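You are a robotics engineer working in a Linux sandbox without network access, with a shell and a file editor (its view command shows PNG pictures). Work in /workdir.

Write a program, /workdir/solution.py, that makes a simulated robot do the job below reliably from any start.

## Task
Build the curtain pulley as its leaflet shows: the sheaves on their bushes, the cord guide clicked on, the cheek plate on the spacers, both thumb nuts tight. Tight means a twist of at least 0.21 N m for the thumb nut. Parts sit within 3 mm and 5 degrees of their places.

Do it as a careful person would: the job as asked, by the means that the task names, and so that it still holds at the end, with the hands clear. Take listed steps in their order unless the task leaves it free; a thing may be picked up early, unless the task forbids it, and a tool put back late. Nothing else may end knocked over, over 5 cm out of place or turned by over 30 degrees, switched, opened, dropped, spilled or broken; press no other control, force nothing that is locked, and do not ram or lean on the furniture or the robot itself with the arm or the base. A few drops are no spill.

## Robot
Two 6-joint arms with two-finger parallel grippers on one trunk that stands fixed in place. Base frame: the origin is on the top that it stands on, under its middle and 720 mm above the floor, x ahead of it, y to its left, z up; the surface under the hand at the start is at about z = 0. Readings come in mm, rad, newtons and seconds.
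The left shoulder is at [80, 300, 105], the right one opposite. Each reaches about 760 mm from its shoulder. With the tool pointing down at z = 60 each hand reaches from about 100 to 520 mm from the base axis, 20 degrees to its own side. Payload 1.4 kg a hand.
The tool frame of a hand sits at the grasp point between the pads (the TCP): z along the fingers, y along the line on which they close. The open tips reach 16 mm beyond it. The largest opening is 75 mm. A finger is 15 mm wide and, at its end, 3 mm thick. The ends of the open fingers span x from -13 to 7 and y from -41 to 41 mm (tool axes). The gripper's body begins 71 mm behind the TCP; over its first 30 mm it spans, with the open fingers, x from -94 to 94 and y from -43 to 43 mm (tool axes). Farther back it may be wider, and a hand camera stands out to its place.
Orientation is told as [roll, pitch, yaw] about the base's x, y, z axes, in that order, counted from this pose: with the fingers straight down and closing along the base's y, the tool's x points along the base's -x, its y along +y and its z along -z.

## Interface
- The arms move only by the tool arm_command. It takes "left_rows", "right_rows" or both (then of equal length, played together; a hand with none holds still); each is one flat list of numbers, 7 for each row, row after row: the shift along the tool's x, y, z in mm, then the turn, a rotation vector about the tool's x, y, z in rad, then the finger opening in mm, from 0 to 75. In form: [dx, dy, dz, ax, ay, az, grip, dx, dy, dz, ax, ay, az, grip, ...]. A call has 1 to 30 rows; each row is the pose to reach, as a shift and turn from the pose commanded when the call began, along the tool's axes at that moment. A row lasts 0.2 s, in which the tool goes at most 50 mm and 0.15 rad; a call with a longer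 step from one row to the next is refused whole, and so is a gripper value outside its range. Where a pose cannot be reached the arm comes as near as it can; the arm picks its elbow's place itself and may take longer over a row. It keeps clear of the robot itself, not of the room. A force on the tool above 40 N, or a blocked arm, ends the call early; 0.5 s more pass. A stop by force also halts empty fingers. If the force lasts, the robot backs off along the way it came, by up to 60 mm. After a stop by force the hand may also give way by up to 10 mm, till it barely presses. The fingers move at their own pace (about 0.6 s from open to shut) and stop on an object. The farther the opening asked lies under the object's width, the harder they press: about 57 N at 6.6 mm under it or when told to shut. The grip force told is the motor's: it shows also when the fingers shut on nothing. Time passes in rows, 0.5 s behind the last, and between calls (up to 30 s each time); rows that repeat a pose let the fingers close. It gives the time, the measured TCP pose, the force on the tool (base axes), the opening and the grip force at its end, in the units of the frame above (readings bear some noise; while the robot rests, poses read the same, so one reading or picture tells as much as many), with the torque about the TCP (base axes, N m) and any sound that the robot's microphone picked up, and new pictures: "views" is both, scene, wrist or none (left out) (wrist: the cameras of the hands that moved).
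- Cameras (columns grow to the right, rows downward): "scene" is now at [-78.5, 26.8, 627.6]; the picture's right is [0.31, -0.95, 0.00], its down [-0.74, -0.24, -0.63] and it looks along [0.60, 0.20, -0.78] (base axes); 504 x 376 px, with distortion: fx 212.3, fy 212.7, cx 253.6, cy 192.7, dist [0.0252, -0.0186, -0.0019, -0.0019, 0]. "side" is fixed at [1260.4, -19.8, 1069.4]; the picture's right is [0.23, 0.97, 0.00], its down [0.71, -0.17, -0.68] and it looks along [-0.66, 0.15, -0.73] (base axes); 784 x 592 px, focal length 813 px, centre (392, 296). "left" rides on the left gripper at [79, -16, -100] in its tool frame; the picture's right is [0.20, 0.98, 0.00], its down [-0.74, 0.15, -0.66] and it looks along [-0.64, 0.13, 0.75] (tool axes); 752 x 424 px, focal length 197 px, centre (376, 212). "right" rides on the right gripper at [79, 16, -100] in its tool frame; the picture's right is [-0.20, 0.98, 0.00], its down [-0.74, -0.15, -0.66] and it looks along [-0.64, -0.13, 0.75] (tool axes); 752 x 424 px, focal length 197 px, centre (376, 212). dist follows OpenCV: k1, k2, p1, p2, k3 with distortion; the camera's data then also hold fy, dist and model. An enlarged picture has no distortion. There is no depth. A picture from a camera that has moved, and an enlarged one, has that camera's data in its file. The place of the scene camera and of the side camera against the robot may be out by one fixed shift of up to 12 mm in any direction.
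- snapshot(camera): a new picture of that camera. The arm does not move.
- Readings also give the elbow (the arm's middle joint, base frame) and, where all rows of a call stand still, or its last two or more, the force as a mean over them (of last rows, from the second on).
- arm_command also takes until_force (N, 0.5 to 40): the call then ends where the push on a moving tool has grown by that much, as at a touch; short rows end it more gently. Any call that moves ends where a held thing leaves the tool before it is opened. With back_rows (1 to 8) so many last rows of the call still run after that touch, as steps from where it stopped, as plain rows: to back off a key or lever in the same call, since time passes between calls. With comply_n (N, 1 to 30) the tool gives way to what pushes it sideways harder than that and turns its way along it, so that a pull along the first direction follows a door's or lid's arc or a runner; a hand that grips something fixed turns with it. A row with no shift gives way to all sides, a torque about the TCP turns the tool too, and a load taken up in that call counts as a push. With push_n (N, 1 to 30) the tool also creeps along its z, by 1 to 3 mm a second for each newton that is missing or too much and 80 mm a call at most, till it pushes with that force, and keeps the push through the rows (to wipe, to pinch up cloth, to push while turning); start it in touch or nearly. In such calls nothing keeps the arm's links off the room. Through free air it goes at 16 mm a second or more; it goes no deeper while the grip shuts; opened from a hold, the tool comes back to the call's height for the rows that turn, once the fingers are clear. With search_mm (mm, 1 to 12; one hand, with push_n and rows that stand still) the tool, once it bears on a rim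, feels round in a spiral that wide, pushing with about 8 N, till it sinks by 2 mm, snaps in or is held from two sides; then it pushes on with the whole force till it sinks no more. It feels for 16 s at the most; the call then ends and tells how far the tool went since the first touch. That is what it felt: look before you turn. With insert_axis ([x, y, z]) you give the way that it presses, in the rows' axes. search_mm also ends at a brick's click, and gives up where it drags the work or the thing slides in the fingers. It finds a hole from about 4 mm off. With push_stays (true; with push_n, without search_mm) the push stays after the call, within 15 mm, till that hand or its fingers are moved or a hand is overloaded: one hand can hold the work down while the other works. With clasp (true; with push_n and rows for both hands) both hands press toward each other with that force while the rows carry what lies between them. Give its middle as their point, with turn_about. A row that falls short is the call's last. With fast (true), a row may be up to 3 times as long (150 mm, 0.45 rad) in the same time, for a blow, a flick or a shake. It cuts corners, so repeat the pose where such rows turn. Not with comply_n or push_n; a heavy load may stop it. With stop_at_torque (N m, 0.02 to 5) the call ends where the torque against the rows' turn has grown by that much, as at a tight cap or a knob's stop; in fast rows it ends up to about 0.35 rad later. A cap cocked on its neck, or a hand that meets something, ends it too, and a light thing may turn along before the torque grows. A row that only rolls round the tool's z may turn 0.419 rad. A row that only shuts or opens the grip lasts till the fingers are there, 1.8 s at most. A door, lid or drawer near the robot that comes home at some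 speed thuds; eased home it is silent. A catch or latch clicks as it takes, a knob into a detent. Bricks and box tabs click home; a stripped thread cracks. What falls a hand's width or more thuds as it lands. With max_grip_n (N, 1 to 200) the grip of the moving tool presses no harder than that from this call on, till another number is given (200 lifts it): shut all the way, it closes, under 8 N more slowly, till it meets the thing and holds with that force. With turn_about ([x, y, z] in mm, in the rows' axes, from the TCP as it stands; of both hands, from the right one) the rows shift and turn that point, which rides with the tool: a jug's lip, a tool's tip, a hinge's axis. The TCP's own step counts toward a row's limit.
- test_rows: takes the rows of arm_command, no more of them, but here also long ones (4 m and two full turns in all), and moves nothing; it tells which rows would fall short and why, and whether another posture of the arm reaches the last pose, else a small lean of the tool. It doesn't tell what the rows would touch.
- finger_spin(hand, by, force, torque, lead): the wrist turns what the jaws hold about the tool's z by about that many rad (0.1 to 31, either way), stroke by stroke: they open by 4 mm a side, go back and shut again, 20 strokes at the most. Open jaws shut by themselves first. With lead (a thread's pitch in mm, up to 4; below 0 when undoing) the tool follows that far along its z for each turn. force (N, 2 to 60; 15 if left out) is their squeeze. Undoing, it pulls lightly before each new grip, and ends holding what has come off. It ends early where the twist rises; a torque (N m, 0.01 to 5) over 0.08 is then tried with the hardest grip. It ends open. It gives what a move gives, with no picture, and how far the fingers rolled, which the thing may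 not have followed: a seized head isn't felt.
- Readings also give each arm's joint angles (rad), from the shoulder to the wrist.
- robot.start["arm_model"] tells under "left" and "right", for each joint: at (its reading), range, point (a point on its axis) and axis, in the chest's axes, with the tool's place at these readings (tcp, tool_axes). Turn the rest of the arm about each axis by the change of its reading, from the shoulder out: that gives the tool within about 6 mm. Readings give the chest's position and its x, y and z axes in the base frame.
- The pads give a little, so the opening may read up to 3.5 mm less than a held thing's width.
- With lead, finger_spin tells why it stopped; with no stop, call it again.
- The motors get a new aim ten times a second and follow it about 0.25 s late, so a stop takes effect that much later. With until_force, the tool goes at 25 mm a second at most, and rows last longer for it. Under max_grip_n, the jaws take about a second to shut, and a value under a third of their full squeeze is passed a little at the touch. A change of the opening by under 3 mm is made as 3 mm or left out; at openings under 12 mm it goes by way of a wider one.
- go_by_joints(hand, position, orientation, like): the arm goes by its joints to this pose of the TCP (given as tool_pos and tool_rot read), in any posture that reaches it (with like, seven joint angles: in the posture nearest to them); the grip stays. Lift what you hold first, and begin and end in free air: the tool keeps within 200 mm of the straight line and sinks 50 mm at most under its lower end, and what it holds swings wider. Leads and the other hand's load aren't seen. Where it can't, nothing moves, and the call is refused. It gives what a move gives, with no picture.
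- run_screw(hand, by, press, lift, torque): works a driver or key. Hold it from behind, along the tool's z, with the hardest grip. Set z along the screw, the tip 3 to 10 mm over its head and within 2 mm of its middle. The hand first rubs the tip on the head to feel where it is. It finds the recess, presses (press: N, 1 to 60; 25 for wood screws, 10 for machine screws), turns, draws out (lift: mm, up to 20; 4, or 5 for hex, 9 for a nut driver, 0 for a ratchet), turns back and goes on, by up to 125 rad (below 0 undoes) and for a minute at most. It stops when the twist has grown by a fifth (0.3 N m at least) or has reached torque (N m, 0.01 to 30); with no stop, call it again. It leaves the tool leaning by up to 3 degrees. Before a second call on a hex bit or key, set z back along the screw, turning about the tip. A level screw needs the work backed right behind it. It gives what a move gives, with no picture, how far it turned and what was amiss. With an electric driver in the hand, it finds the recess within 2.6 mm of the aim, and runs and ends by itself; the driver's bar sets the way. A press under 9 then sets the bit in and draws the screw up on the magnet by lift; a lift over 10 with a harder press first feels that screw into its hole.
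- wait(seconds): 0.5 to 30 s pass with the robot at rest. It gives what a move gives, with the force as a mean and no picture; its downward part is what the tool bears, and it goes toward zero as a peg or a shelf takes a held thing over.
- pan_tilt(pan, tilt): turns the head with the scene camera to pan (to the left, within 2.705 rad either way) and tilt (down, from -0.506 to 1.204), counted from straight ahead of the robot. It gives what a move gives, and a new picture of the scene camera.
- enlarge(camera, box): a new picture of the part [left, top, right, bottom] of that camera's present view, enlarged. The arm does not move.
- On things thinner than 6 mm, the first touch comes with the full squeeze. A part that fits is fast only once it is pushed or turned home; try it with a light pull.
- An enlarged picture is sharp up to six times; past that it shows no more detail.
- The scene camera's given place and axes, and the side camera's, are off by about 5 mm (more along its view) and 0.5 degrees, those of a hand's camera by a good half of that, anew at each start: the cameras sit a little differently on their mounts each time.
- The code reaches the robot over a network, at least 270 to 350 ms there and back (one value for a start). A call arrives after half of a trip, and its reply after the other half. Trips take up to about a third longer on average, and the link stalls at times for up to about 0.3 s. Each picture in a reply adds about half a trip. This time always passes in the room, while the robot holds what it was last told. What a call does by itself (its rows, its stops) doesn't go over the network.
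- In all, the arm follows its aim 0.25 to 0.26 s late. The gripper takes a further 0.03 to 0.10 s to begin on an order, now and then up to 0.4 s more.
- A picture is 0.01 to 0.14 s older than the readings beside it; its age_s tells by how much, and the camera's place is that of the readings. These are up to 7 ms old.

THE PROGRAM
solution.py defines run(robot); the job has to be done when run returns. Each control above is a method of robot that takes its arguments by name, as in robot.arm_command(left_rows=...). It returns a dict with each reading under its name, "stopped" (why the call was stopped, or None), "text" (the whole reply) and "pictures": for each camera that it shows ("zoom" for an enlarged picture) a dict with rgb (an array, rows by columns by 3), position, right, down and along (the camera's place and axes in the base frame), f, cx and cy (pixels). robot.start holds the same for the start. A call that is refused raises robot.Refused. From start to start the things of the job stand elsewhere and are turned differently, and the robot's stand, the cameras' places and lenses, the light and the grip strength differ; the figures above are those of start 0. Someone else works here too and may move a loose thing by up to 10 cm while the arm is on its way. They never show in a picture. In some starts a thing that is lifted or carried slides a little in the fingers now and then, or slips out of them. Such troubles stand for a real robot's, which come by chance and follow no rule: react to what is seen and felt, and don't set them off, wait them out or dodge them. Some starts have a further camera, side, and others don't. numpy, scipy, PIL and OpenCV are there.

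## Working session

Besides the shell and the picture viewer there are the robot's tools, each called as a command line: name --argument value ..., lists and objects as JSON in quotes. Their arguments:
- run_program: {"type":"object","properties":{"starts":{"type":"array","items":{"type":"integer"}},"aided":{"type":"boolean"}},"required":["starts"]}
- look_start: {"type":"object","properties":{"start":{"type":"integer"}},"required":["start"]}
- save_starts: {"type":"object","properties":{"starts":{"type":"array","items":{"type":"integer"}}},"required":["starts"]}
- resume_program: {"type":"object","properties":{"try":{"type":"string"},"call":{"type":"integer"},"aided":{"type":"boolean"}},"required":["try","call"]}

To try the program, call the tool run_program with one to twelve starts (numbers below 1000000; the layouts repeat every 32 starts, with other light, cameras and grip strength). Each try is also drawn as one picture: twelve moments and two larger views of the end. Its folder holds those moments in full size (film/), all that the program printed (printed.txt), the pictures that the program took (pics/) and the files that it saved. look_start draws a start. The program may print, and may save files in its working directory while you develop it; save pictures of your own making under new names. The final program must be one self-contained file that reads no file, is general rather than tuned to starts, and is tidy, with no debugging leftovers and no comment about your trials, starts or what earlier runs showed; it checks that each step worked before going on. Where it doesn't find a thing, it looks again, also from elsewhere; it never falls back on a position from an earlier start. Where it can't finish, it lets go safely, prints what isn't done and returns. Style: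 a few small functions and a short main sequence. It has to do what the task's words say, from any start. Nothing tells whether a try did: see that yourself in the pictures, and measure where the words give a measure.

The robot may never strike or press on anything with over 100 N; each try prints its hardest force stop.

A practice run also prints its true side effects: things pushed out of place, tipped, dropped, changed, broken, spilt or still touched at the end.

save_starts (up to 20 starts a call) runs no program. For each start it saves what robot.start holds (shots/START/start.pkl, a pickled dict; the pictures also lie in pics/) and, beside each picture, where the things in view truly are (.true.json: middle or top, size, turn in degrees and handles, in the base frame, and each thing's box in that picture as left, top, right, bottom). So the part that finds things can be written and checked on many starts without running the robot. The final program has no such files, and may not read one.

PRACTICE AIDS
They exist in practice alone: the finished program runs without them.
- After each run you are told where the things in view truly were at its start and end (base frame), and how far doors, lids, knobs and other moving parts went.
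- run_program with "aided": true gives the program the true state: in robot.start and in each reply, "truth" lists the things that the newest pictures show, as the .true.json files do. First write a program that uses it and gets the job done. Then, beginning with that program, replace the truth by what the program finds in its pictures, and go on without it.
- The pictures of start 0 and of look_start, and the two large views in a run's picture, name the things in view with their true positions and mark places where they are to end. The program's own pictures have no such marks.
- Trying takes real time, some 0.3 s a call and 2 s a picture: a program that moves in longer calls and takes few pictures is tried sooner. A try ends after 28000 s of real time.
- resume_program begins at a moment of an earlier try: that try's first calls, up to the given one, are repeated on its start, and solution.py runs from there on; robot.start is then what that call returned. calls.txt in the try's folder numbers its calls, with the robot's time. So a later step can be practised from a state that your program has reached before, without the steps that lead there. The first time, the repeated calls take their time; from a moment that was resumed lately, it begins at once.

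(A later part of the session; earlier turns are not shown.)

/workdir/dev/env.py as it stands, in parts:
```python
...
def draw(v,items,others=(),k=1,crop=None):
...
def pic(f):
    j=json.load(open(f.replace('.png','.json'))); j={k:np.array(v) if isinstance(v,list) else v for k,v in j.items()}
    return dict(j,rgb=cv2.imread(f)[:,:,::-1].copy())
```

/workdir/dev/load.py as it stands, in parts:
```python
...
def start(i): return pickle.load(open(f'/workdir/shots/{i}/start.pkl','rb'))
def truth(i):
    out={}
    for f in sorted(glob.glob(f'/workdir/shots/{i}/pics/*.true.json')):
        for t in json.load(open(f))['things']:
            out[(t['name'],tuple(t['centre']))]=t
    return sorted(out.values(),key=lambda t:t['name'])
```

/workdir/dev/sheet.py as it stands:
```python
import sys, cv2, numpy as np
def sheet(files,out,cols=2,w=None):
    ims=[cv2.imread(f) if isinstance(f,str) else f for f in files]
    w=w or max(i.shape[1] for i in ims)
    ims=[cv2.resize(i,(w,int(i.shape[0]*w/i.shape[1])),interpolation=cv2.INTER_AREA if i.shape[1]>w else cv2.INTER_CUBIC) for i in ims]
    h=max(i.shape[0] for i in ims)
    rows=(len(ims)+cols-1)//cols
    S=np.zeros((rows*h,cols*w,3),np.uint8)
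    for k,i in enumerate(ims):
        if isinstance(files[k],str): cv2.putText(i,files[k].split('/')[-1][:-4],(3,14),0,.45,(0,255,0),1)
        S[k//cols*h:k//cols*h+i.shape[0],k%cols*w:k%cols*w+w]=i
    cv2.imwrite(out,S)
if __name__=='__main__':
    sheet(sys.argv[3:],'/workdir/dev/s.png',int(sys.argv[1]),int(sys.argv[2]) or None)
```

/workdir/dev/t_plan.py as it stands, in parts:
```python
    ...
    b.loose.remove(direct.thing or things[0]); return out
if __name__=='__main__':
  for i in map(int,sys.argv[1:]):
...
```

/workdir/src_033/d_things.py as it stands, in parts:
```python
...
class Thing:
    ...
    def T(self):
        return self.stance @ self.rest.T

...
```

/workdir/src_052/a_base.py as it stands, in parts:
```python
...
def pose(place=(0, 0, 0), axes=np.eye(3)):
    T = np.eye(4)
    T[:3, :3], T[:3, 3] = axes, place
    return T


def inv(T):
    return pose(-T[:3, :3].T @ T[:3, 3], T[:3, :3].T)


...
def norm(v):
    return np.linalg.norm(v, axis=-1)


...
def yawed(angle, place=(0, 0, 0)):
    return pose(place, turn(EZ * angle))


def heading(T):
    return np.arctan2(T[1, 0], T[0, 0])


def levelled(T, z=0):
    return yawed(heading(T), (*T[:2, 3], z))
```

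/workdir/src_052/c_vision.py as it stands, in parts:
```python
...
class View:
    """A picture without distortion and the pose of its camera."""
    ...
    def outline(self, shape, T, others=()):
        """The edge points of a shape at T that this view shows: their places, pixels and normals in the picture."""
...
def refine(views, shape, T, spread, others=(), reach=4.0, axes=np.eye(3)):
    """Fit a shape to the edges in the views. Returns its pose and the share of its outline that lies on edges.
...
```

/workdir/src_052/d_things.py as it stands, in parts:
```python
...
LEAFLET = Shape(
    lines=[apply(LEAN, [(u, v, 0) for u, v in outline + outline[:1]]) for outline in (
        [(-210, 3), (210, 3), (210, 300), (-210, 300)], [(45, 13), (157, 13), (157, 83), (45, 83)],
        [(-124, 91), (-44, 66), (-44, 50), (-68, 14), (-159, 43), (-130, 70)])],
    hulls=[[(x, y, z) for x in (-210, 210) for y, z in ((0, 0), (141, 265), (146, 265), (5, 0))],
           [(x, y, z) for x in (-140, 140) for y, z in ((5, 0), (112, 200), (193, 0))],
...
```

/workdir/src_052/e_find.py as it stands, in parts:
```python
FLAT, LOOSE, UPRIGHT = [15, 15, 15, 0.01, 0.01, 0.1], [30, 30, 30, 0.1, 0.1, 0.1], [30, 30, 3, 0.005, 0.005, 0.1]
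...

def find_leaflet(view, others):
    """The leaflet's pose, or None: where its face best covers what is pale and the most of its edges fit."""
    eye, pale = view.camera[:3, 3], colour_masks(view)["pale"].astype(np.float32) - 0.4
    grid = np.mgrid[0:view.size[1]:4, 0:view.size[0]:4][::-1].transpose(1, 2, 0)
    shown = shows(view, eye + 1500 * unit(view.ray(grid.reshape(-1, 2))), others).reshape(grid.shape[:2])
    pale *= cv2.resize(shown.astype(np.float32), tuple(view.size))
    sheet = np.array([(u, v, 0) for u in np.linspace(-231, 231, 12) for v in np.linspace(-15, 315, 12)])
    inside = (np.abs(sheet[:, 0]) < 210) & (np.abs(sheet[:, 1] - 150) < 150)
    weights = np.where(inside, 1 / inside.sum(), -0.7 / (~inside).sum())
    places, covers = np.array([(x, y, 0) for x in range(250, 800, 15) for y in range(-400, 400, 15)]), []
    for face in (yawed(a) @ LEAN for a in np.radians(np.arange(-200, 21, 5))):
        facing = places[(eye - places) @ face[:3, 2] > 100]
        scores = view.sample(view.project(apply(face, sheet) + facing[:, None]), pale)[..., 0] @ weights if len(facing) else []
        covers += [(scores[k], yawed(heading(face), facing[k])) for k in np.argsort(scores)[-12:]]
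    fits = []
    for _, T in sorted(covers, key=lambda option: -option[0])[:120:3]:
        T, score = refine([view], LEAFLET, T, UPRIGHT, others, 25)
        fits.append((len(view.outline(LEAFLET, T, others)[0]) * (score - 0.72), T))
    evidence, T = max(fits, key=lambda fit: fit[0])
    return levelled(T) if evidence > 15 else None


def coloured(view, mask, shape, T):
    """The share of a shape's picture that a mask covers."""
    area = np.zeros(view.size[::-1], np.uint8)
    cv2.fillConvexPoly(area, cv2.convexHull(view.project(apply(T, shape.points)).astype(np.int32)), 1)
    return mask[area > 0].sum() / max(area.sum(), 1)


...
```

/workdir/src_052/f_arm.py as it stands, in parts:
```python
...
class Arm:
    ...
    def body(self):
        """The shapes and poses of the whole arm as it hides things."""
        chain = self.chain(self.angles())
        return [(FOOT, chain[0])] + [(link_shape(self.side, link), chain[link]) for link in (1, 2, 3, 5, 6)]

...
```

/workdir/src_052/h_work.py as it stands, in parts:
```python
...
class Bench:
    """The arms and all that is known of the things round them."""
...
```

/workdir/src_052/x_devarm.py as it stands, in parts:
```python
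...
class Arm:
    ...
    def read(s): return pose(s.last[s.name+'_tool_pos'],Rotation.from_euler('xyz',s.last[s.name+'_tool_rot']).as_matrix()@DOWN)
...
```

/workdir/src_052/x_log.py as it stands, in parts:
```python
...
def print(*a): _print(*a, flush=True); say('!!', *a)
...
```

```bash
cd /workdir; grep -n "TEXT" runs/052_start85/trace.txt | head -3; grep -n -B3 -A12 "plan r 8 t10" runs/052_start85/trace.txt | cut -c1-200
```

```text
445: 706.1    TEXT heard: snap
678:1092.4    TEXT right hand out of reach, approached as far as the arm can: row 1 (row 1: the arm would meet the robot's body; short by 13.0 mm and 0.0 rad)
679:1093.5    TEXT right hand out of reach, approached as far as the arm can: row 1 (row 1: the arm would meet the robot's body; short by 12.0 mm and 0.0 rad)
672-1058.5    move [358.5 130.9  92.7] off [-1.5  0.9 -2.8] [0.1 0.4 0.1] F [ 0.5 -0.9 -1.6] gap 41.9
673-1058.5   tighten ->  cpu 10
674-1058.5 CHECKPOINT 615 thumb nut
675:1058.5 plan r 8 t10
676-1058.5 pick  
677-1090.5    fit thumb nut [249] 0.83 [-0.01  0.01  0.09 -0.11 -0.05 -0.02]
678-1092.4    TEXT right hand out of reach, approached as far as the arm can: row 1 (row 1: the arm would meet the robot's body; short by 13.0 mm and 0.0 rad)
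679-1093.5    TEXT right hand out of reach, approached as far as the arm can: row 1 (row 1: the arm would meet the robot's body; short by 12.0 mm and 0.0 rad)
680-1094.5    TEXT right hand out of reach, approached as far as the arm can: row 1 (row 1: the arm would meet the robot's body; short by 12.0 mm and 0.0 rad)
681-1095.6    TEXT right hand out of reach, approached as far as the arm can: row 1 (row 1: the arm would meet the robot's body; short by 12.0 mm and 0.0 rad)
682-1095.6    move [ 12.8 -99.8  43.3] off [-4.1 -1.2 11. ] [ 0.1  0.  -0. ] F [-0.2  0.8  0.4] gap 48.0
683-1096.7    TEXT right hand out of reach, approached as far as the arm can: row 1 (row 1: the arm would meet the robot's body; short by 26.0 mm and 0.0 rad)
684-1096.7    move [ 14.7 -98.4  29.3] off [-6.  -2.6 24.9] [ 0.1  0.  -0. ] F [ 0.3  0.6 -0.1] gap 48.0
685-1097.7    TEXT right hand out of reach, approached as far as the arm can: row 1 (row 1: the arm would meet the robot's body; short by 33.0 mm and 0.0 rad)
686-1098.8    TEXT right hand out of reach, approached as far as the arm can: row 1 (row 1: the arm would meet the robot's body; short by 34.0 mm and 0.0 rad)
687-1099.9    TEXT right hand out of reach, approached as far as the arm can: row 1 (row 1: the arm would meet the robot's body; short by 33.0 mm and 0.0 rad)
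```

```bash
cd /workdir && grep -n "fit frame \[\(1[789].\|2[01].\)\]\|push\|sight" runs/052_start95/trace.txt | awk -F: '$1>0' | sed -n '/frame \[18[0-9]\]/,/frame \[219\]/p' | cut -c1-190 | head -50; head -12 runs/052_start67/calls.txt | cut -c1-150; ls runs/052_start67/pics | head
```

```text
427: 731.5    fit frame [185] 0.92 [ 1.27  0.54 -0.01 -0.02 -0.32 -0.17]
428: 731.5   sight [ 2.8 -0.7 54.8] tilt [-0.5 -1.   0.3]
431: 737.3    fit frame [187] 0.93 [-0.49  0.71 -0.12 -0.01 -0.27  0.1 ]
432: 737.3   sight [-1.  -0.8 23.2] tilt [ 0.   0.1 -0.3]
435: 741.0    fit frame [189] 0.94 [-0.01  0.9  -0.31 -0.01 -0.28  0.05]
436: 741.0   sight [-0.2  0.1 17.5] tilt [ 0.1  0.  -0. ]
437: 744.6    push [271.2 105.   43.2] off [-0.2  0.2 -2.6] [0.1 0.1 0. ] F 2 [1.3 0.3 1.1] T [-0.01  0.03  0.01]
439: 744.6    fit frame [191] 0.96 [ 0.79  0.89 -0.48 -0.03 -0.18 -0.11]
440: 744.6   sight [0.7 0.4 6.7] tilt [ 0.2 -0.1  0.2]
442: 747.9    push [270.7 104.5  30.9] off [0.4 0.2 3. ] [ 0.1 -0.2  0.2] F 0 [1.3 0.9 1.2] T [-0.02  0.1   0.  ]
444: 747.9    fit frame [193] 0.96 [ 1.07  1.19 -0.46  0.   -0.15 -0.18]
445: 747.9   sight [ 0.8  0.1 -0. ] tilt [-0.1 -0.4  0.3]
446: 753.1    push [270.8 104.1  30.9] off [0.7 1.1 2.9] [ 0.1 -0.3  0.4] F 2 [ 0.8 -0.1  5. ] T [ 0.05 -0.1   0.01]
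448: 753.1    fit frame [195] 0.96 [ 0.36  1.08 -0.59 -0.03 -0.25 -0.08]
449: 753.1   sight [ 0.7  0.1 -0. ] tilt [-0.3 -0.3  0.3]
450: 758.3    push [271.2 104.6  30.8] off [0.4 1.3 2.6] [ 0.2 -0.3  0.1] F 5 [-1.3  1.2  7.4] T [ 0.07 -0.17  0.01]
452: 758.3    fit frame [197] 0.97 [-0.22  0.7  -0.97 -0.17 -0.17 -0.07]
453: 758.3   sight [0.6 0.1 0.2] tilt [-0.5 -0.2  0.1]
454: 763.6    push [271.4 105.3  30.5] off [0.5 0.8 2.8] [ 0.  -0.3  0.1] F 8 [ 0.   0.8 10. ] T [ 0.05 -0.19  0.02]
456: 763.6    fit frame [199] 0.97 [-0.7   0.61 -1.25 -0.18 -0.02 -0.01]
457: 763.6   sight [0.7 0.1 0.1] tilt [-0.2 -0.2  0.1]
458: 768.9    push [271.6 105.5  30.2] off [0.6 0.9 2.8] [-0.1 -0.5  0.2] F 11 [-0.2 -0.3 13.4] T [ 0.11 -0.21 -0.03]
460: 768.9    fit frame [201] 0.97 [-1.22  0.69 -1.38 -0.17  0.03  0.04]
461: 768.9   sight [0.6 0.  0.3] tilt [-0.6 -0.1  0.1]
462: 774.1    push [272.  105.8  30.1] off [0.5 0.7 2.8] [-0.1 -0.3  0.2] F 14 [-1.4  1.4 14.9] T [ 0.05 -0.26 -0.03]
464: 774.1    fit frame [203] 0.97 [-1.57  0.66 -1.53 -0.14  0.11  0.08]
465: 774.1   sight [ 0.5 -0.1  0.5] tilt [-0.6 -0.   0.1]
466: 779.3    push [272.2 106.1  29.9] off [0.2 0.1 2.9] [-0.2 -0.1  0. ] F 17 [ 0.9  0.7 17.9] T [ 0.03 -0.27 -0.03]
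468: 779.3    fit frame [205] 0.97 [-1.24  0.64 -1.72 -0.2   0.2  -0.02]
469: 779.3   sight [ 0.5 -0.2  0.5] tilt [-0.3 -0.   0.1]
470: 784.5    push [272.1 105.9  29.8] off [0.4 0.5 2.7] [-0.3  0.2  0.1] F 21 [-0.1  0.5 22.2] T [ 0.1  -0.31 -0.02]
472: 784.5    fit frame [207] 0.96 [-1.41  0.39 -2.14 -0.3   0.19 -0.05]
473: 784.5   sight [ 0.5 -0.2  0.6] tilt [-0.2  0.   0.1]
474: 789.7    push [272.1 106.2  29.6] off [0.1 1.5 1.8] [-0.2  0.1  0.2] F 25 [-0.9 -0.1 24.3] T [ 0.06 -0.47  0.03]
476: 789.7    fit frame [209] 0.46 [ 0.2  -0.2   0.25  1.5   0.23  0.13]
477: 789.7    fit frame [210] 0.97 [-1.95 -1.21 -3.64 -0.54  0.19 11.49]
478: 789.7    fit frame [211] 0.97 [ 0.04 -0.05  0.07 -0.02 -0.01  0.  ]
479: 789.7   sight [ 0.5 -0.2  0.5] tilt [-0.3 -0.   0.1]
480: 795.4    push [271.8 107.5  28.3] off [-1.6  0.4  0.3] [ 0.1  0.6 -0. ] F 29 [-0.6  0.8 27.5] T [ 0.01 -0.44 -0.02]
482: 795.4    fit frame [213] 0.35 [-0.29 -1.21 -0.69  0.06  0.21 -0.09]
483: 795.4    fit frame [214] 0.64 [10.66 -0.81 -7.05 -0.64  0.19 11.34]
484: 795.4    fit frame [215] 0.60 [ 0.37  0.01  0.05 -0.09  0.02  0.04]
485: 795.4   sight [11.7 -0.4  1.2] tilt [0.1 0.1 0.1]
486: 801.1    push [261.4  99.9  25.6] off [7.5 7.8 2.2] [ 0.8 -1.3  0.1] F 33 [ 3.3  5.4 33.4] T [-0.15 -0.31 -0.11]
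488: 801.1    fit frame [217] 0.43 [-0.03  1.08 -1.3  -0.06  0.06 -0.01]
489: 801.1    fit frame [218] 0.54 [11.94  1.79 -7.69 -0.83  0.18 11.43]
490: 801.1    fit frame [219] 0.52 [-0.43 -0.06  0.    0.11  0.05  0.05]
1 1.3 s pan_tilt
2 1.9 s enlarge
3 5.0 s pan_tilt
4 5.6 s enlarge
5 8.9 s pan_tilt
6 9.4 s enlarge
7 12.5 s pan_tilt
8 13.2 s enlarge
9 16.3 s pan_tilt
10 16.9 s enlarge
11 20.3 s pan_tilt
12 20.9 s enlarge
000_left.json
000_left.png
000_right.json
000_right.png
000_scene.json
000_scene.png
000_side.json
000_side.png
001_scene.json
001_scene.png
```

```bash
cd /workdir && grep "fit frame\|push" runs/052_start79/trace.txt | sed -n '/frame \[178\]/,/frame \[224\]/p' | cut -c1-150; grep "fit frame \[3[01].\]" runs/052_start79/trace.txt | cut -c1-100
```

```text
 643.7    fit frame [178] 0.98 [-1.05 -1.86 -0.36  0.02  0.08  0.03]
 648.9    push [301.4 169.2  29.2] off [-0.2 -0.3  2.7] [-0.4 -0.1  0.4] F 8 [ 0.2 -0.7  9.2] T [-0.41  0.08  0.02]
 648.9    fit frame [180] 0.98 [-1.24 -2.19 -0.62 -0.04  0.09  0.13]
 654.1    push [301.1 169.3  28.9] off [-0.3 -0.8  2.6] [-0.5 -0.1  0.2] F 11 [-1.2  0.  12.4] T [-0.23  0.09  0.  ]
 654.1    fit frame [182] 0.57 [-0.83 -2.63  2.43  0.72 -0.1  -0.12]
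 654.1    fit frame [183] 0.97 [-0.08 -2.72 -1.04 -0.16  0.01 11.38]
 654.1    fit frame [184] 0.97 [-0.02  0.01  0.02  0.01  0.02  0.02]
 659.8    push [300.7 168.9  28.5] off [-0.  -0.5  2.6] [-0.4 -0.   0.5] F 14 [ 0.1  1.6 13.3] T [-0.63  0.08 -0.03]
 659.8    fit frame [186] 0.58 [-0.7  -2.79  2.02  0.74 -0.18 -0.09]
 659.8    fit frame [187] 0.97 [ 0.04 -2.84 -1.47 -0.17 -0.03 11.43]
 659.8    fit frame [188] 0.97 [-0.   -0.02  0.02  0.02  0.   -0.  ]
 665.6    push [300.5 168.7  28.1] off [ 0.1 -0.5  2.6] [-0.3  0.1  0.5] F 17 [ 0.  -0.1 17.7] T [-0.36  0.13  0.05]
 665.6    fit frame [190] 0.54 [-0.13 -2.23  1.42  0.32 -0.1  -0.14]
 665.6    fit frame [191] 0.97 [ 0.14 -2.91 -1.85 -0.23  0.01 11.44]
 665.6    fit frame [192] 0.96 [-0.01 -0.01  0.04  0.01  0.01 -0.  ]
 671.2    push [300.5 168.6  27.7] off [-0.  -0.3  2.8] [-0.3  0.2  0.5] F 21 [ 0.6 -0.1 21.6] T [-0.33  0.17  0.02]
 671.2    fit frame [194] 0.42 [ 1.1  -0.66  0.02  0.36 -0.5  -0.56]
 671.2    fit frame [195] 0.97 [ 0.14 -3.28 -1.93 -0.21 -0.08 11.43]
 671.2    fit frame [196] 0.97 [-0.03  0.01  0.04  0.    0.02  0.02]
 677.0    push [300.1 168.7  27.5] off [-0.4 -0.3  2. ] [-0.3  0.3  0.3] F 25 [-0.1  0.2 24.5] T [-0.42  0.18  0.01]
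 677.0    fit frame [198] 0.40 [ 2.31  1.96 -0.52  0.75  0.44  0.27]
 677.0    fit frame [199] 0.98 [ 0.27 -4.09 -3.09 -0.48  0.06 11.3 ]
 677.0    fit frame [200] 0.97 [-0.02  0.01  0.02  0.01  0.02  0.02]
 682.7    push [299.4 168.8  26.6] off [-1.2  0.8 -0.5] [-0.1  0.6  0.5] F 29 [ 0.   0.1 26.9] T [-0.39  0.16  0.08]
 682.7    fit frame [202] 0.40 [-0.54  0.11  1.03  1.32  0.68  0.33]
 682.7    fit frame [203] 0.98 [-0.73 -6.17 -7.2  -1.16  0.38 11.34]
 682.7    fit frame [204] 0.98 [-0.03 -0.    0.03  0.01  0.02 -0.  ]
 688.4    push [297.9 169.9  23.1] off [ 0.3 -0.3  2.5] [-0.4  0.2  0.5] F 33 [ 0.6 -1.5 31.7] T [-0.35  0.24  0.04]
 688.4    fit frame [206] 0.49 [-0.7   0.24 -0.82  1.27  0.35 -0.01]
 688.4    fit frame [207] 1.00 [ 0.91  0.11 -8.18 -0.57  0.42 11.5 ]
 688.4    fit frame [208] 1.00 [-0.13  0.    0.03 -0.04 -0.02 -0.01]
 692.5    push [298.2 169.7  25.6] off [ 3.1 -0.8  6.4] [-0.4 -1.2  0.1] F 0 [-0.7 -0.2  2.1] T [-0.16  0.02 -0.01]
 709.3    push [294.9 444.1  22.3] off [ 0.8 -0.3 -0.1] [-0.2 -0.2  0.2] F 0 [0.  1.4 1.2] T [ 0.1  -0.02 -0.01]
 712.6    push [270.2 459.1  58.6] off [ 1.1 -2.5 -5. ] [-0.3  1.  -0.2] F 0 [ 0.6  0.1 -0.7] T [ 0.01 -0.02  0.  ]
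 740.1    push [293.3 441.9  22.7] off [ 0.2  0.2 -0.1] [-0.  -0.1  0. ] F 0 [-0.6  0.9  0.7] T [-0.02 -0.02 -0.02]
 743.3    push [267.5 457.   59.7] off [-1.6 -2.4 -5.7] [-0.2  1.2 -0.6] F 0 [ 0.4 -0.4 -1.2] T [ 0.01 -0.02  0.04]
 764.8    fit frame [214] 0.46 [-0.71  0.16 -2.41  1.4   0.25  0.95]
 764.8    fit frame [215] 0.97 [-0.83  4.91  0.07  0.02  0.13 11.85]
 764.8    fit frame [216] 0.97 [-0.05 -0.01 -0.    0.    0.04  0.02]
 770.1    fit frame [218] 0.43 [ 1.56  0.02 -1.51  0.52 -0.29 -0.06]
 770.1    fit frame [219] 0.97 [-1.11  4.23  0.27 -0.03  0.18 11.82]
 770.1    fit frame [220] 0.97 [-0.    0.03  0.   -0.    0.01  0.02]
 774.4    fit frame [222] 0.44 [ 2.04  0.11 -1.45  0.23 -0.12  0.08]
 774.4    fit frame [223] 0.98 [-0.69  4.4   0.13  0.    0.11 11.76]
 774.4    fit frame [224] 0.97 [-0.02 -0.01 -0.01  0.01  0.01  0.  ]
 913.9    fit frame [300] 0.45 [ 2.28  1.79 -2.65  0.26 -0.49 -0.67]
 913.9    fit frame [301] 0.91 [ 0.62  5.28 -0.96  1.6   0.48 11.67]
 913.9    fit frame [302] 0.84 [-0.02  0.01 -0.02  0.02 -0.01  0.  ]
 919.6    fit frame [304] 0.54 [ 1.82  2.96 -3.46 -0.14  0.05 -0.12]
 919.6    fit frame [305] 0.86 [ 1.02  4.61  0.22  0.09  0.26 11.61]
 919.6    fit frame [306] 0.88 [-0.    0.04  0.05 -0.11  0.01 -0.01]
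 926.1    fit frame [307] 0.46 [ 2.19  0.84 -1.64  0.07 -0.2  -0.34]
 926.1    fit frame [308] 0.93 [ 1.    5.68 -0.15  0.13  0.26 11.52]
 926.1    fit frame [309] 0.93 [-0.  0.  0. -0. -0. -0.]
 934.6    fit frame [311] 0.46 [ 1.21  0.08 -0.13  0.09 -0.27  0.16]
 934.6    fit frame [312] 0.88 [ 0.25  6.06  0.02 -0.16 -0.07 11.74]
 934.6    fit frame [313] 0.88 [-0. -0. -0.  0.  0. -0.]
 954.8    fit frame [315] 0.93 [-0.25  0.04 -0.46 -0.09 -0.11 -0.01]
 973.3    fit frame [317] 0.93 [ 0.65 -0.88  0.23 -0.15 -0.1  -0.18]
 992.7    fit frame [319] 0.95 [ 0.26 -0.74 -0.07 -0.18 -0.02 -0.21]
```

```bash
cd /workdir/dev && python3 sheet.py 3 500 ../runs/052_start67/pics/00[1-6]_*.png 2>&1 | tail -1; ls ../runs/052_start67/pics | head -30 | tr '\n' ' '
```

```text
000_left.json 000_left.png 000_right.json 000_right.png 000_scene.json 000_scene.png 000_side.json 000_side.png 001_scene.json 001_scene.png 002_zoom.json 002_zoom.png 003_scene.json 003_scene.png 004_zoom.json 004_zoom.png 005_scene.json 005_scene.png 006_zoom.json 006_zoom.png 007_scene.json 007_scene.png 008_zoom.json 008_zoom.png 009_scene.json 009_scene.png 010_zoom.json 010_zoom.png 011_scene.json 011_scene.png 
```

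```bash
cd /workdir/dev && cat t_leaf4.py | head -30; cat > t_lf67.py <<'EOF'
from env import *
import time
src=open('/workdir/src/e_find.py').read()
s=src[src.index('def find_leaflet'):src.index('def coloured')].replace("return levelled(T) if evidence > 15 else None","return levelled(T), evidence, sorted([round(f[0]) for f in fits])[-5:]")
exec(s)
class R: pass
r=R(); d='/workdir/runs/052_start67/pics/'
from load import start
st=start(3); r.start=st
b=Bench(r); others=[l for a in b.arms for l in a.body()]
ims=[]
for k in (2,4,6,8,10,12):
    v=View(pic(d+'%03d_zoom.png'%k)); T,e,top=find_leaflet(v,others); print(k,T[:2,3],np.degrees(heading(T)),e,top, len(v.outline(LEAFLET,T,others)[0]))
    cv2.imwrite('/tmp/lf%d.png'%k,draw(v,[(LEAFLET,T)],others,k=1))
EOF
python3 t_lf67.py; python3 sheet.py 3 500 /tmp/lf{2,4,6,8,10,12}.png
```

```text
from t_ly import *
import env
for d in sorted(glob.glob('/workdir/runs/03[23]_start*')):
    if not os.path.exists(d+'/view001.pkl'): continue
    b=load_ck(sorted(glob.glob(d+'/ck_*'))[0]); v=view(d+'/view001.pkl'); tb=bench_of(int(d.split('start')[1]))
    if tb.frame is None: continue
    out=d[-2:]
    for k in (1,2.5):
        w=View(dict(rgb=cv2.resize(v.rgb,None,fx=1/k,fy=1/k,interpolation=cv2.INTER_AREA),f=v.f/k,cx=(v.centre[0]+.5)/k,cy=(v.centre[1]+.5)/k,position=v.camera[:3,3],right=v.camera[:3,0],down=v.camera[:3,1],along=v.camera[:3,2]))
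        T,s=refine([w],LEAFLET,b.fixtures[LEAFLET],UPRIGHT,[],20); L=inv(inv(tb.frame)@tb.fixtures[LEAFLET])@inv(b.frame)@T
        out+='  %.2f n%d %s %.1f'%(s,len(w.outline(LEAFLET,T)[0]),L[:3,3].round(),np.degrees(heading(L)))
    print(out)
b=load_ck(sorted(glob.glob('/workdir/runs/033_start32/ck_*'))[-1]); v=view('/workdir/runs/033_start32/view064.pkl'); place_leaflet(b,v,[])
m=colour_masks(v); oth=b.obstacles(); print(blobs(v,m['bronze'],18,18,6),blobs(v,m['bronze'],18,18,6,oth))
P=blobs(v,m['bronze'],18,18,12); P=P[np.argmin(norm(P-(430,-30,18)))]*(1,1,0); ims=[]
for r in BUSH.rests:
    th,s=fit_thing(v,BUSH,r,P,oth); print(th.middle,s,coloured(v,m['bronze'],BUSH.shape,th.T)); ims.append(draw(v.around(P,30),[(BUSH.shape,th.T)],k=4))
cv2.imwrite('s.png',np.hstack(ims))
2 [ 665.85  -403.053] 160.84170148936565 -36.92004038466853 [-53, -53, -44, -44, -37] 356
4 [ 706.266 -352.487] -169.17569694617916 -37.30151108450644 [-45, -44, -44, -40, -37] 356
6 [ 446.831 -267.706] -179.32560176704942 -5.297128366555816 [-29, -27, -27, -19, -5] 269
8 [ 778.415 -404.632] 175.6522194234981 -37.69357499467698 [-49, -47, -44, -42, -38] 356
10 [ 476.779 -391.283] -36.649393331931776 -27.746494766086926 [-38, -38, -31, -28, -28] 356
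12 [ 345.12  -267.378] -175.980598452657 -23.44926257212614 [-37, -34, -31, -25, -23] 248
```

View /workdir/dev/s.png

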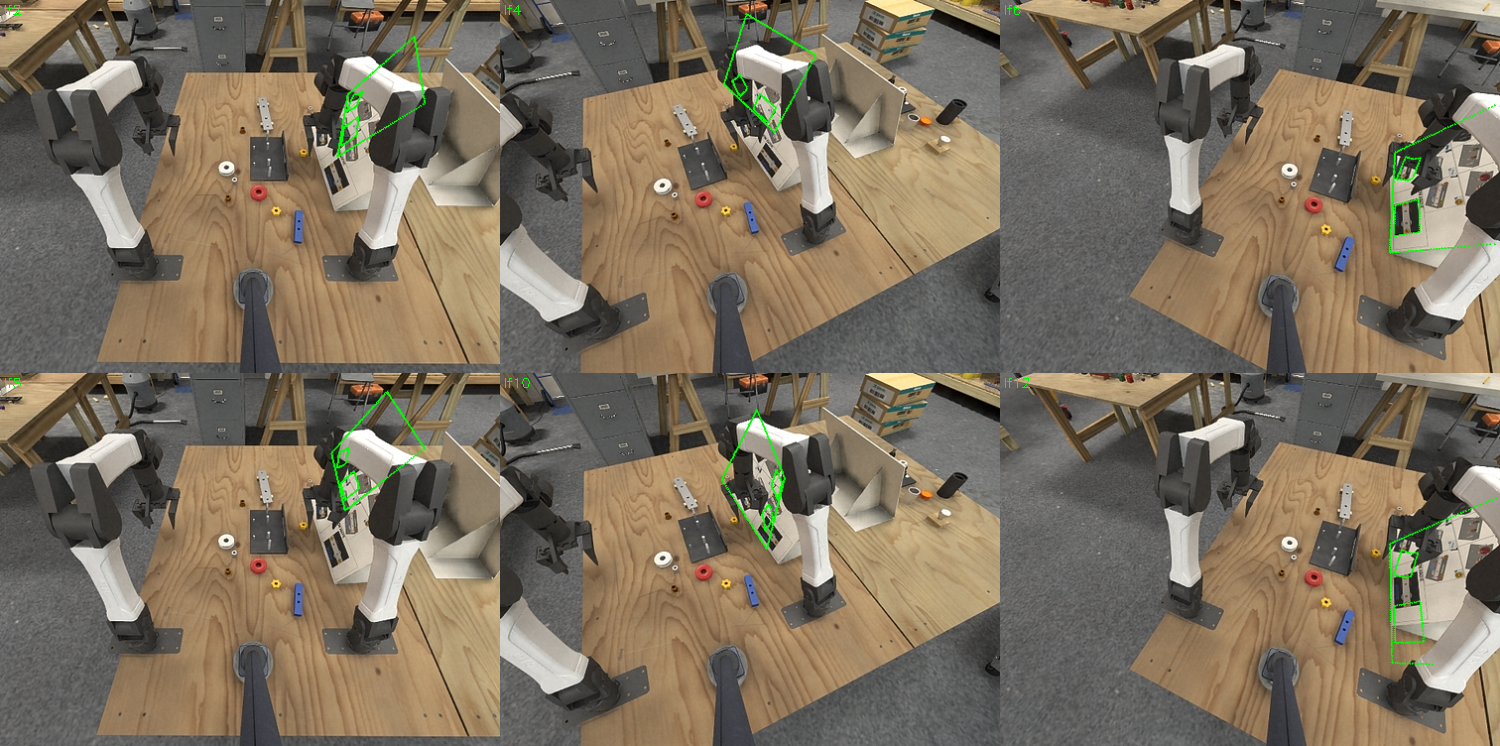

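```bash
cd /workdir/dev && cat load.py; python3 - <<'EOF'
from env import *
from load import start
st=start(3); print({k:v for k,v in st.items() if 'tool' in k})
print(open('/workdir/runs/052_start67/pics/002_zoom.json').read()[:700])
print(open('/workdir/runs/052_start67/pics/000_right.json').read()[:700])
EOF
```

```text
import pickle, json, glob, numpy as np
def start(i): return pickle.load(open(f'/workdir/shots/{i}/start.pkl','rb'))
def truth(i):
    out={}
    for f in sorted(glob.glob(f'/workdir/shots/{i}/pics/*.true.json')):
        for t in json.load(open(f))['things']:
            out[(t['name'],tuple(t['centre']))]=t
    return sorted(out.values(),key=lambda t:t['name'])
{'left_tool_pos': [395.6, 297.1, 122.5], 'left_tool_rot': [-0.003, 0.031, 0.002], 'right_tool_pos': [238.2, -461.2, 130.3], 'right_tool_rot': [0.004, 0.0, -0.004]}
{"position": [-81.8, 0.1, 618.8], "right": [0.0016, -1.0, 0.0], "down": [-0.8408, -0.0014, -0.5414], "along": [0.5414, 0.0009, -0.8408], "f": 215.2, "cx": 251.2, "cy": 191.5, "age_s": 0.042}
{"position": [311.6, -203.6, 223.3], "right": [0.2035, 0.979, -0.0081], "down": [0.7569, -0.1521, 0.6356], "along": [0.6211, -0.1356, -0.772], "f": 197.2, "cx": 376.0, "cy": 212.0, "age_s": 0.03}
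```

save_starts --starts '[67,99,131,163,195,227,259,291,73,105,137,169]'

```text
shots/67: start.pkl, pics/000_scene.true.json, pics/000_right.true.json, pics/000_left.true.json, pics/000_side.true.json
shots/99: start.pkl, pics/000_scene.true.json, pics/000_right.true.json, pics/000_left.true.json, pics/000_side.true.json
shots/131: start.pkl, pics/000_scene.true.json, pics/000_right.true.json, pics/000_left.true.json, pics/000_side.true.json
shots/163: start.pkl, pics/000_scene.true.json, pics/000_right.true.json, pics/000_left.true.json, pics/000_side.true.json
shots/195: start.pkl, pics/000_scene.true.json, pics/000_right.true.json, pics/000_left.true.json, pics/000_side.true.json
shots/227: start.pkl, pics/000_scene.true.json, pics/000_right.true.json, pics/000_left.true.json, pics/000_side.true.json
shots/259: start.pkl, pics/000_scene.true.json, pics/000_right.true.json, pics/000_left.true.json, pics/000_side.true.json
shots/291: start.pkl, pics/000_scene.true.json, pics/000_right.true.json, pics/000_left.true.json, pics/000_side.true.json
shots/73: start.pkl, pics/000_scene.true.json, pics/000_right.true.json, pics/000_left.true.json, pics/000_side.true.json
shots/105: start.pkl, pics/000_scene.true.json, pics/000_right.true.json, pics/000_left.true.json, pics/000_side.true.json
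shots/137: start.pkl, pics/000_scene.true.json, pics/000_right.true.json, pics/000_left.true.json, pics/000_side.true.json
shots/169: start.pkl, pics/000_scene.true.json, pics/000_right.true.json, pics/000_left.true.json, pics/000_side.true.json
```

```bash
cd /workdir/dev && python3 - <<'EOF'
from env import *
from load import start,truth
for i in (3,67,99,131,163,195,227,259,291,9,73,105,137,169):
    st=start(i); t=[x for x in truth(i) if 'curtain' in x['name']]; sp=[x['centre'][:2] for x in truth(i) if 'spacer' in x['name']]
    print(i,st['left_tool_pos'],st['right_tool_pos'],'side' in st['pictures'],[(x['centre'],x['yaw']) for x in t],sp)
EOF
sed -i 's/st=start(3)/st=start(67)/' t_lf67.py; python3 t_lf67.py; python3 sheet.py 3 500 /tmp/lf{2,4,6,8,10,12}.png
```

```text
3 [395.6, 297.1, 122.5] [238.2, -461.2, 130.3] True [([455.0, -349.0, 133.0], -176.0)] [[351.0, 62.0], [749.0, -262.0]]
67 [395.1, 297.0, 115.2] [388.5, -220.3, 120.9] True [([455.0, -349.0, 133.0], -176.0)] [[351.0, 62.0], [749.0, -262.0]]
99 [395.0, 296.9, 115.3] [388.6, -220.0, 120.6] True [([455.0, -349.0, 133.0], -176.0)] [[351.0, 62.0], [749.0, -262.0]]
131 [394.6, 297.0, 115.2] [388.4, -220.2, 120.6] True [([455.0, -349.0, 133.0], -176.0)] [[351.0, 62.0], [749.0, -262.0]]
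163 [395.3, 297.1, 115.1] [388.7, -220.3, 120.8] True [([455.0, -349.0, 133.0], -176.0)] [[351.0, 62.0], [749.0, -262.0]]
195 [394.8, 297.1, 115.5] [388.8, -220.4, 121.1] True [([455.0, -349.0, 133.0], -176.0)] [[351.0, 62.0], [749.0, -262.0]]
227 [394.8, 296.9, 115.3] [388.5, -220.2, 120.7] True [([455.0, -349.0, 133.0], -176.0)] [[351.0, 62.0], [749.0, -262.0]]
259 [395.3, 297.2, 122.5] [238.1, -461.1, 130.3] True [([455.0, -349.0, 133.0], -176.0)] [[351.0, 62.0], [749.0, -262.0]]
291 [395.2, 297.0, 115.3] [388.8, -220.3, 120.8] True [([455.0, -349.0, 133.0], -176.0)] [[351.0, 62.0], [749.0, -262.0]]
9 [398.9, 296.9, 117.8] [398.2, -297.1, 120.8] True [([597.0, -42.0, 133.0], -134.0)] [[438.0, 406.0], [744.0, 159.0]]
73 [398.9, 296.7, 117.7] [398.1, -296.9, 120.7] True [([597.0, -42.0, 133.0], -134.0)] [[438.0, 406.0], [744.0, 159.0]]
105 [399.1, 296.8, 117.7] [398.2, -297.2, 120.6] True [([597.0, -42.0, 133.0], -134.0)] [[438.0, 406.0], [744.0, 159.0]]
137 [398.9, 296.7, 117.9] [398.3, -297.2, 120.6] True [([597.0, -42.0, 133.0], -134.0)] [[438.0, 406.0], [744.0, 159.0]]
169 [398.9, 297.0, 118.0] [398.2, -296.9, 120.8] True [([597.0, -42.0, 133.0], -134.0)] [[438.0, 406.0], [744.0, 159.0]]
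2 [ 444.09 -259.67] -176.18659403372635 31.88000000000001 [-14, -13, -11, -8, 32] 121
4 [ 479.961 -399.192] -88.13633532685581 -6.375457756294536 [-10, -9, -9, -8, -6] 128
6 [ 446.509 -260.783] -176.08645487588265 33.88 [-18, -15, 7, 8, 34] 121
8 [ 443.993 -259.413] -176.07310353152135 32.49055186138162 [-15, -11, 31, 32, 32] 121
10 [ 291.935 -378.067] -24.216090991343787 -0.021165649049464275 [-11, -11, -11, -5, 0] 115
12 [ 446.544 -260.751] -176.0482885770833 33.88 [-22, 9, 9, 15, 34] 121
```

View /workdir/dev/s.png

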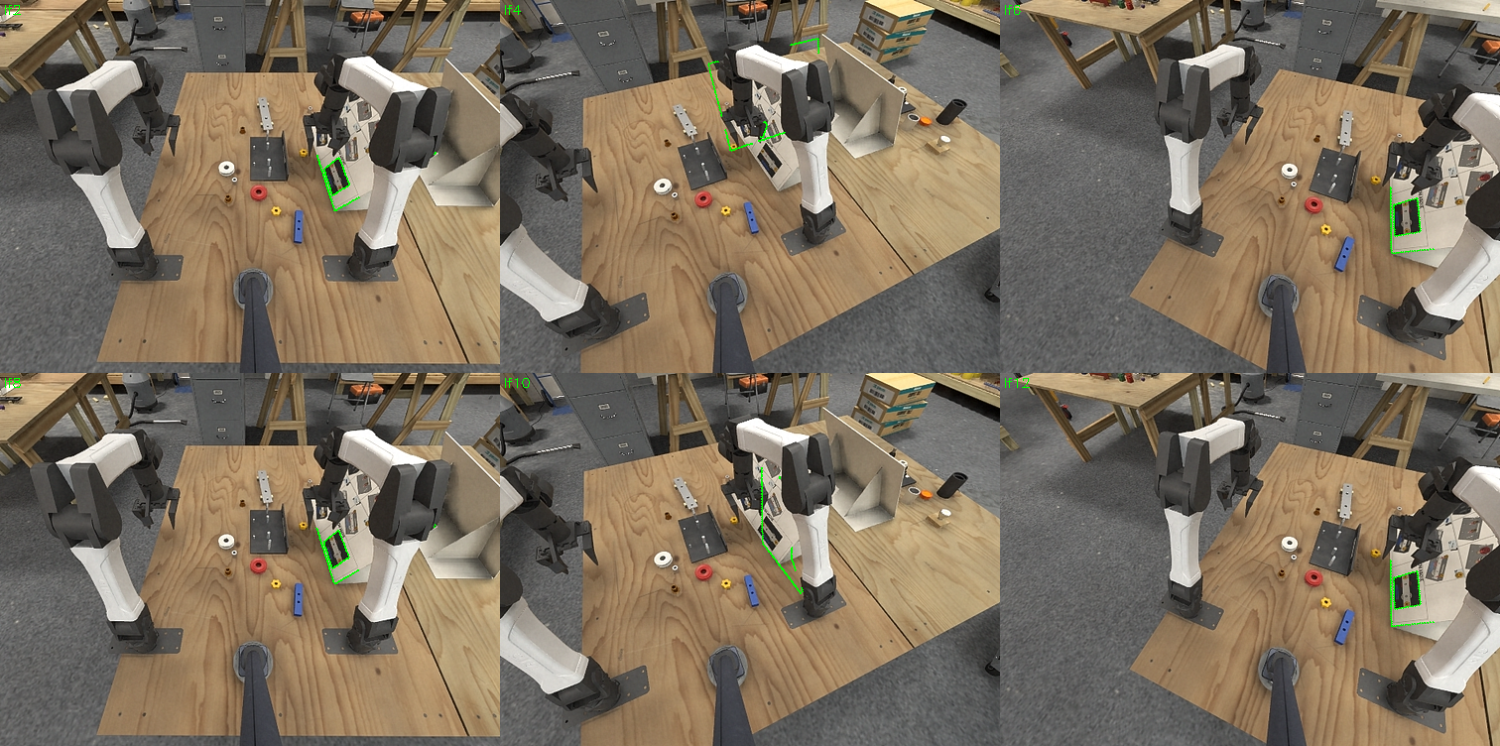

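```bash
cd /workdir/dev && cat > t_lf2.py <<'EOF'
from env import *
import time
from load import start,truth
src=open('/workdir/src/e_find.py').read()
s=src[src.index('def find_leaflet'):src.index('def coloured')]
s=s[:s.index('    fits = []')].replace('def find_leaflet','def cov')+'    return sorted(covers,key=lambda o:-o[0])\n'
exec(s)
class R: pass
def setup(i):
    r=R(); r.start=start(i); b=Bench(r); t=[x for x in truth(i) if 'curtain' in x['name']][0]
    return r.start,[l for a in b.arms for l in a.body()], yawed(np.radians(t['yaw']),np.array(t['centre'])*(1,1,0))@pose((0,-96.5,0))
def undist(p):
    K=np.array([[p['f'],0,p['cx']],[0,p.get('fy',p['f']),p['cy']],[0,0,1]]); K2=K.copy(); K2[1,1]=p['f']
    return dict(p,rgb=cv2.undistort(p['rgb'],K,np.array(p['dist']),None,K2))
def report(tag,v,others,L):
    t=time.time(); C=cov(v,others); t1=time.time(); good=[]; bad=-99
    for k,(sc,T) in enumerate(C[:360]):
        T,score=refine([v],LEAFLET,T,UPRIGHT,others,25); e=len(v.outline(LEAFLET,T,others)[0])*(score-.72)
        D=inv(L)@T
        if norm(D[:2,3])<25 and abs(heading(D))<.06:
            if e>15: good.append(k)
        else: bad=max(bad,e)
    print(tag,len(C),'good',len(good),good[:12],'worst false %.0f'%bad,'t %.1f %.1f'%(t1-t,time.time()-t1),flush=True)
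if __name__=='__main__':
  if sys.argv[1]=='a':
    st,others,L=setup(67)
    for k in (2,4,6,8,10,12): report(k,View(pic('/workdir/runs/052_start67/pics/%03d_zoom.png'%k)),others,L)
  else:
    for i in map(int,sys.argv[1:]):
        st,others,L=setup(i); report('s%d'%i,View(undist(st['pictures']['scene'])),others,L)
EOF
(python3 t_lf2.py 3 99 131 163 195 227 259 291 9 21 31 > /tmp/a.txt 2>&1 &); python3 t_lf2.py a; sleep 60; cat /tmp/a.txt
```

```text
2 540 good 10 [48, 73, 86, 143, 167, 171, 172, 238, 263, 358] worst false 11 t 0.6 7.0
4 540 good 4 [68, 220, 270, 333] worst false 2 t 0.6 6.7
6 540 good 11 [58, 68, 70, 99, 130, 132, 139, 147, 161, 166, 200] worst false 8 t 0.5 6.8
8 540 good 9 [51, 57, 61, 69, 127, 183, 184, 268, 320] worst false 11 t 0.6 6.9
10 540 good 6 [101, 275, 296, 299, 307, 355] worst false 4 t 0.6 6.9
12 540 good 12 [58, 68, 69, 97, 127, 129, 143, 150, 159, 167, 169, 193] worst false 15 t 0.6 6.9
s3 540 good 14 [1, 2, 3, 4, 8, 9, 12, 14, 15, 16, 20, 30] worst false -11 t 0.6 7.5
s99 540 good 10 [46, 66, 87, 117, 142, 153, 179, 196, 287, 323] worst false 8 t 0.5 7.0
s131 540 good 9 [65, 76, 87, 114, 121, 212, 230, 262, 341] worst false 0 t 0.5 7.0
s163 540 good 15 [49, 53, 65, 79, 108, 115, 137, 162, 167, 209, 225, 229] worst false 9 t 0.5 7.1
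s195 540 good 19 [64, 75, 76, 87, 93, 100, 144, 161, 164, 181, 184, 190] worst false 0 t 0.5 7.2
s227 540 good 10 [62, 65, 71, 76, 94, 97, 154, 160, 216, 301] worst false 9 t 0.5 7.0
s259 540 good 22 [0, 1, 2, 3, 6, 8, 13, 17, 19, 20, 22, 23] worst false 29 t 0.5 7.5
s291 540 good 9 [54, 94, 137, 168, 241, 262, 268, 298, 311] worst false 4 t 0.5 7.0
s9 540 good 24 [0, 1, 2, 3, 4, 6, 7, 8, 13, 14, 15, 16] worst false -16 t 0.5 7.8
s21 540 good 32 [0, 1, 2, 3, 4, 5, 6, 9, 10, 11, 12, 13] worst false -23 t 0.5 7.8
s31 540 good 28 [0, 1, 2, 3, 4, 5, 6, 7, 8, 9, 11, 18] worst false -8 t 0.5 7.6
```

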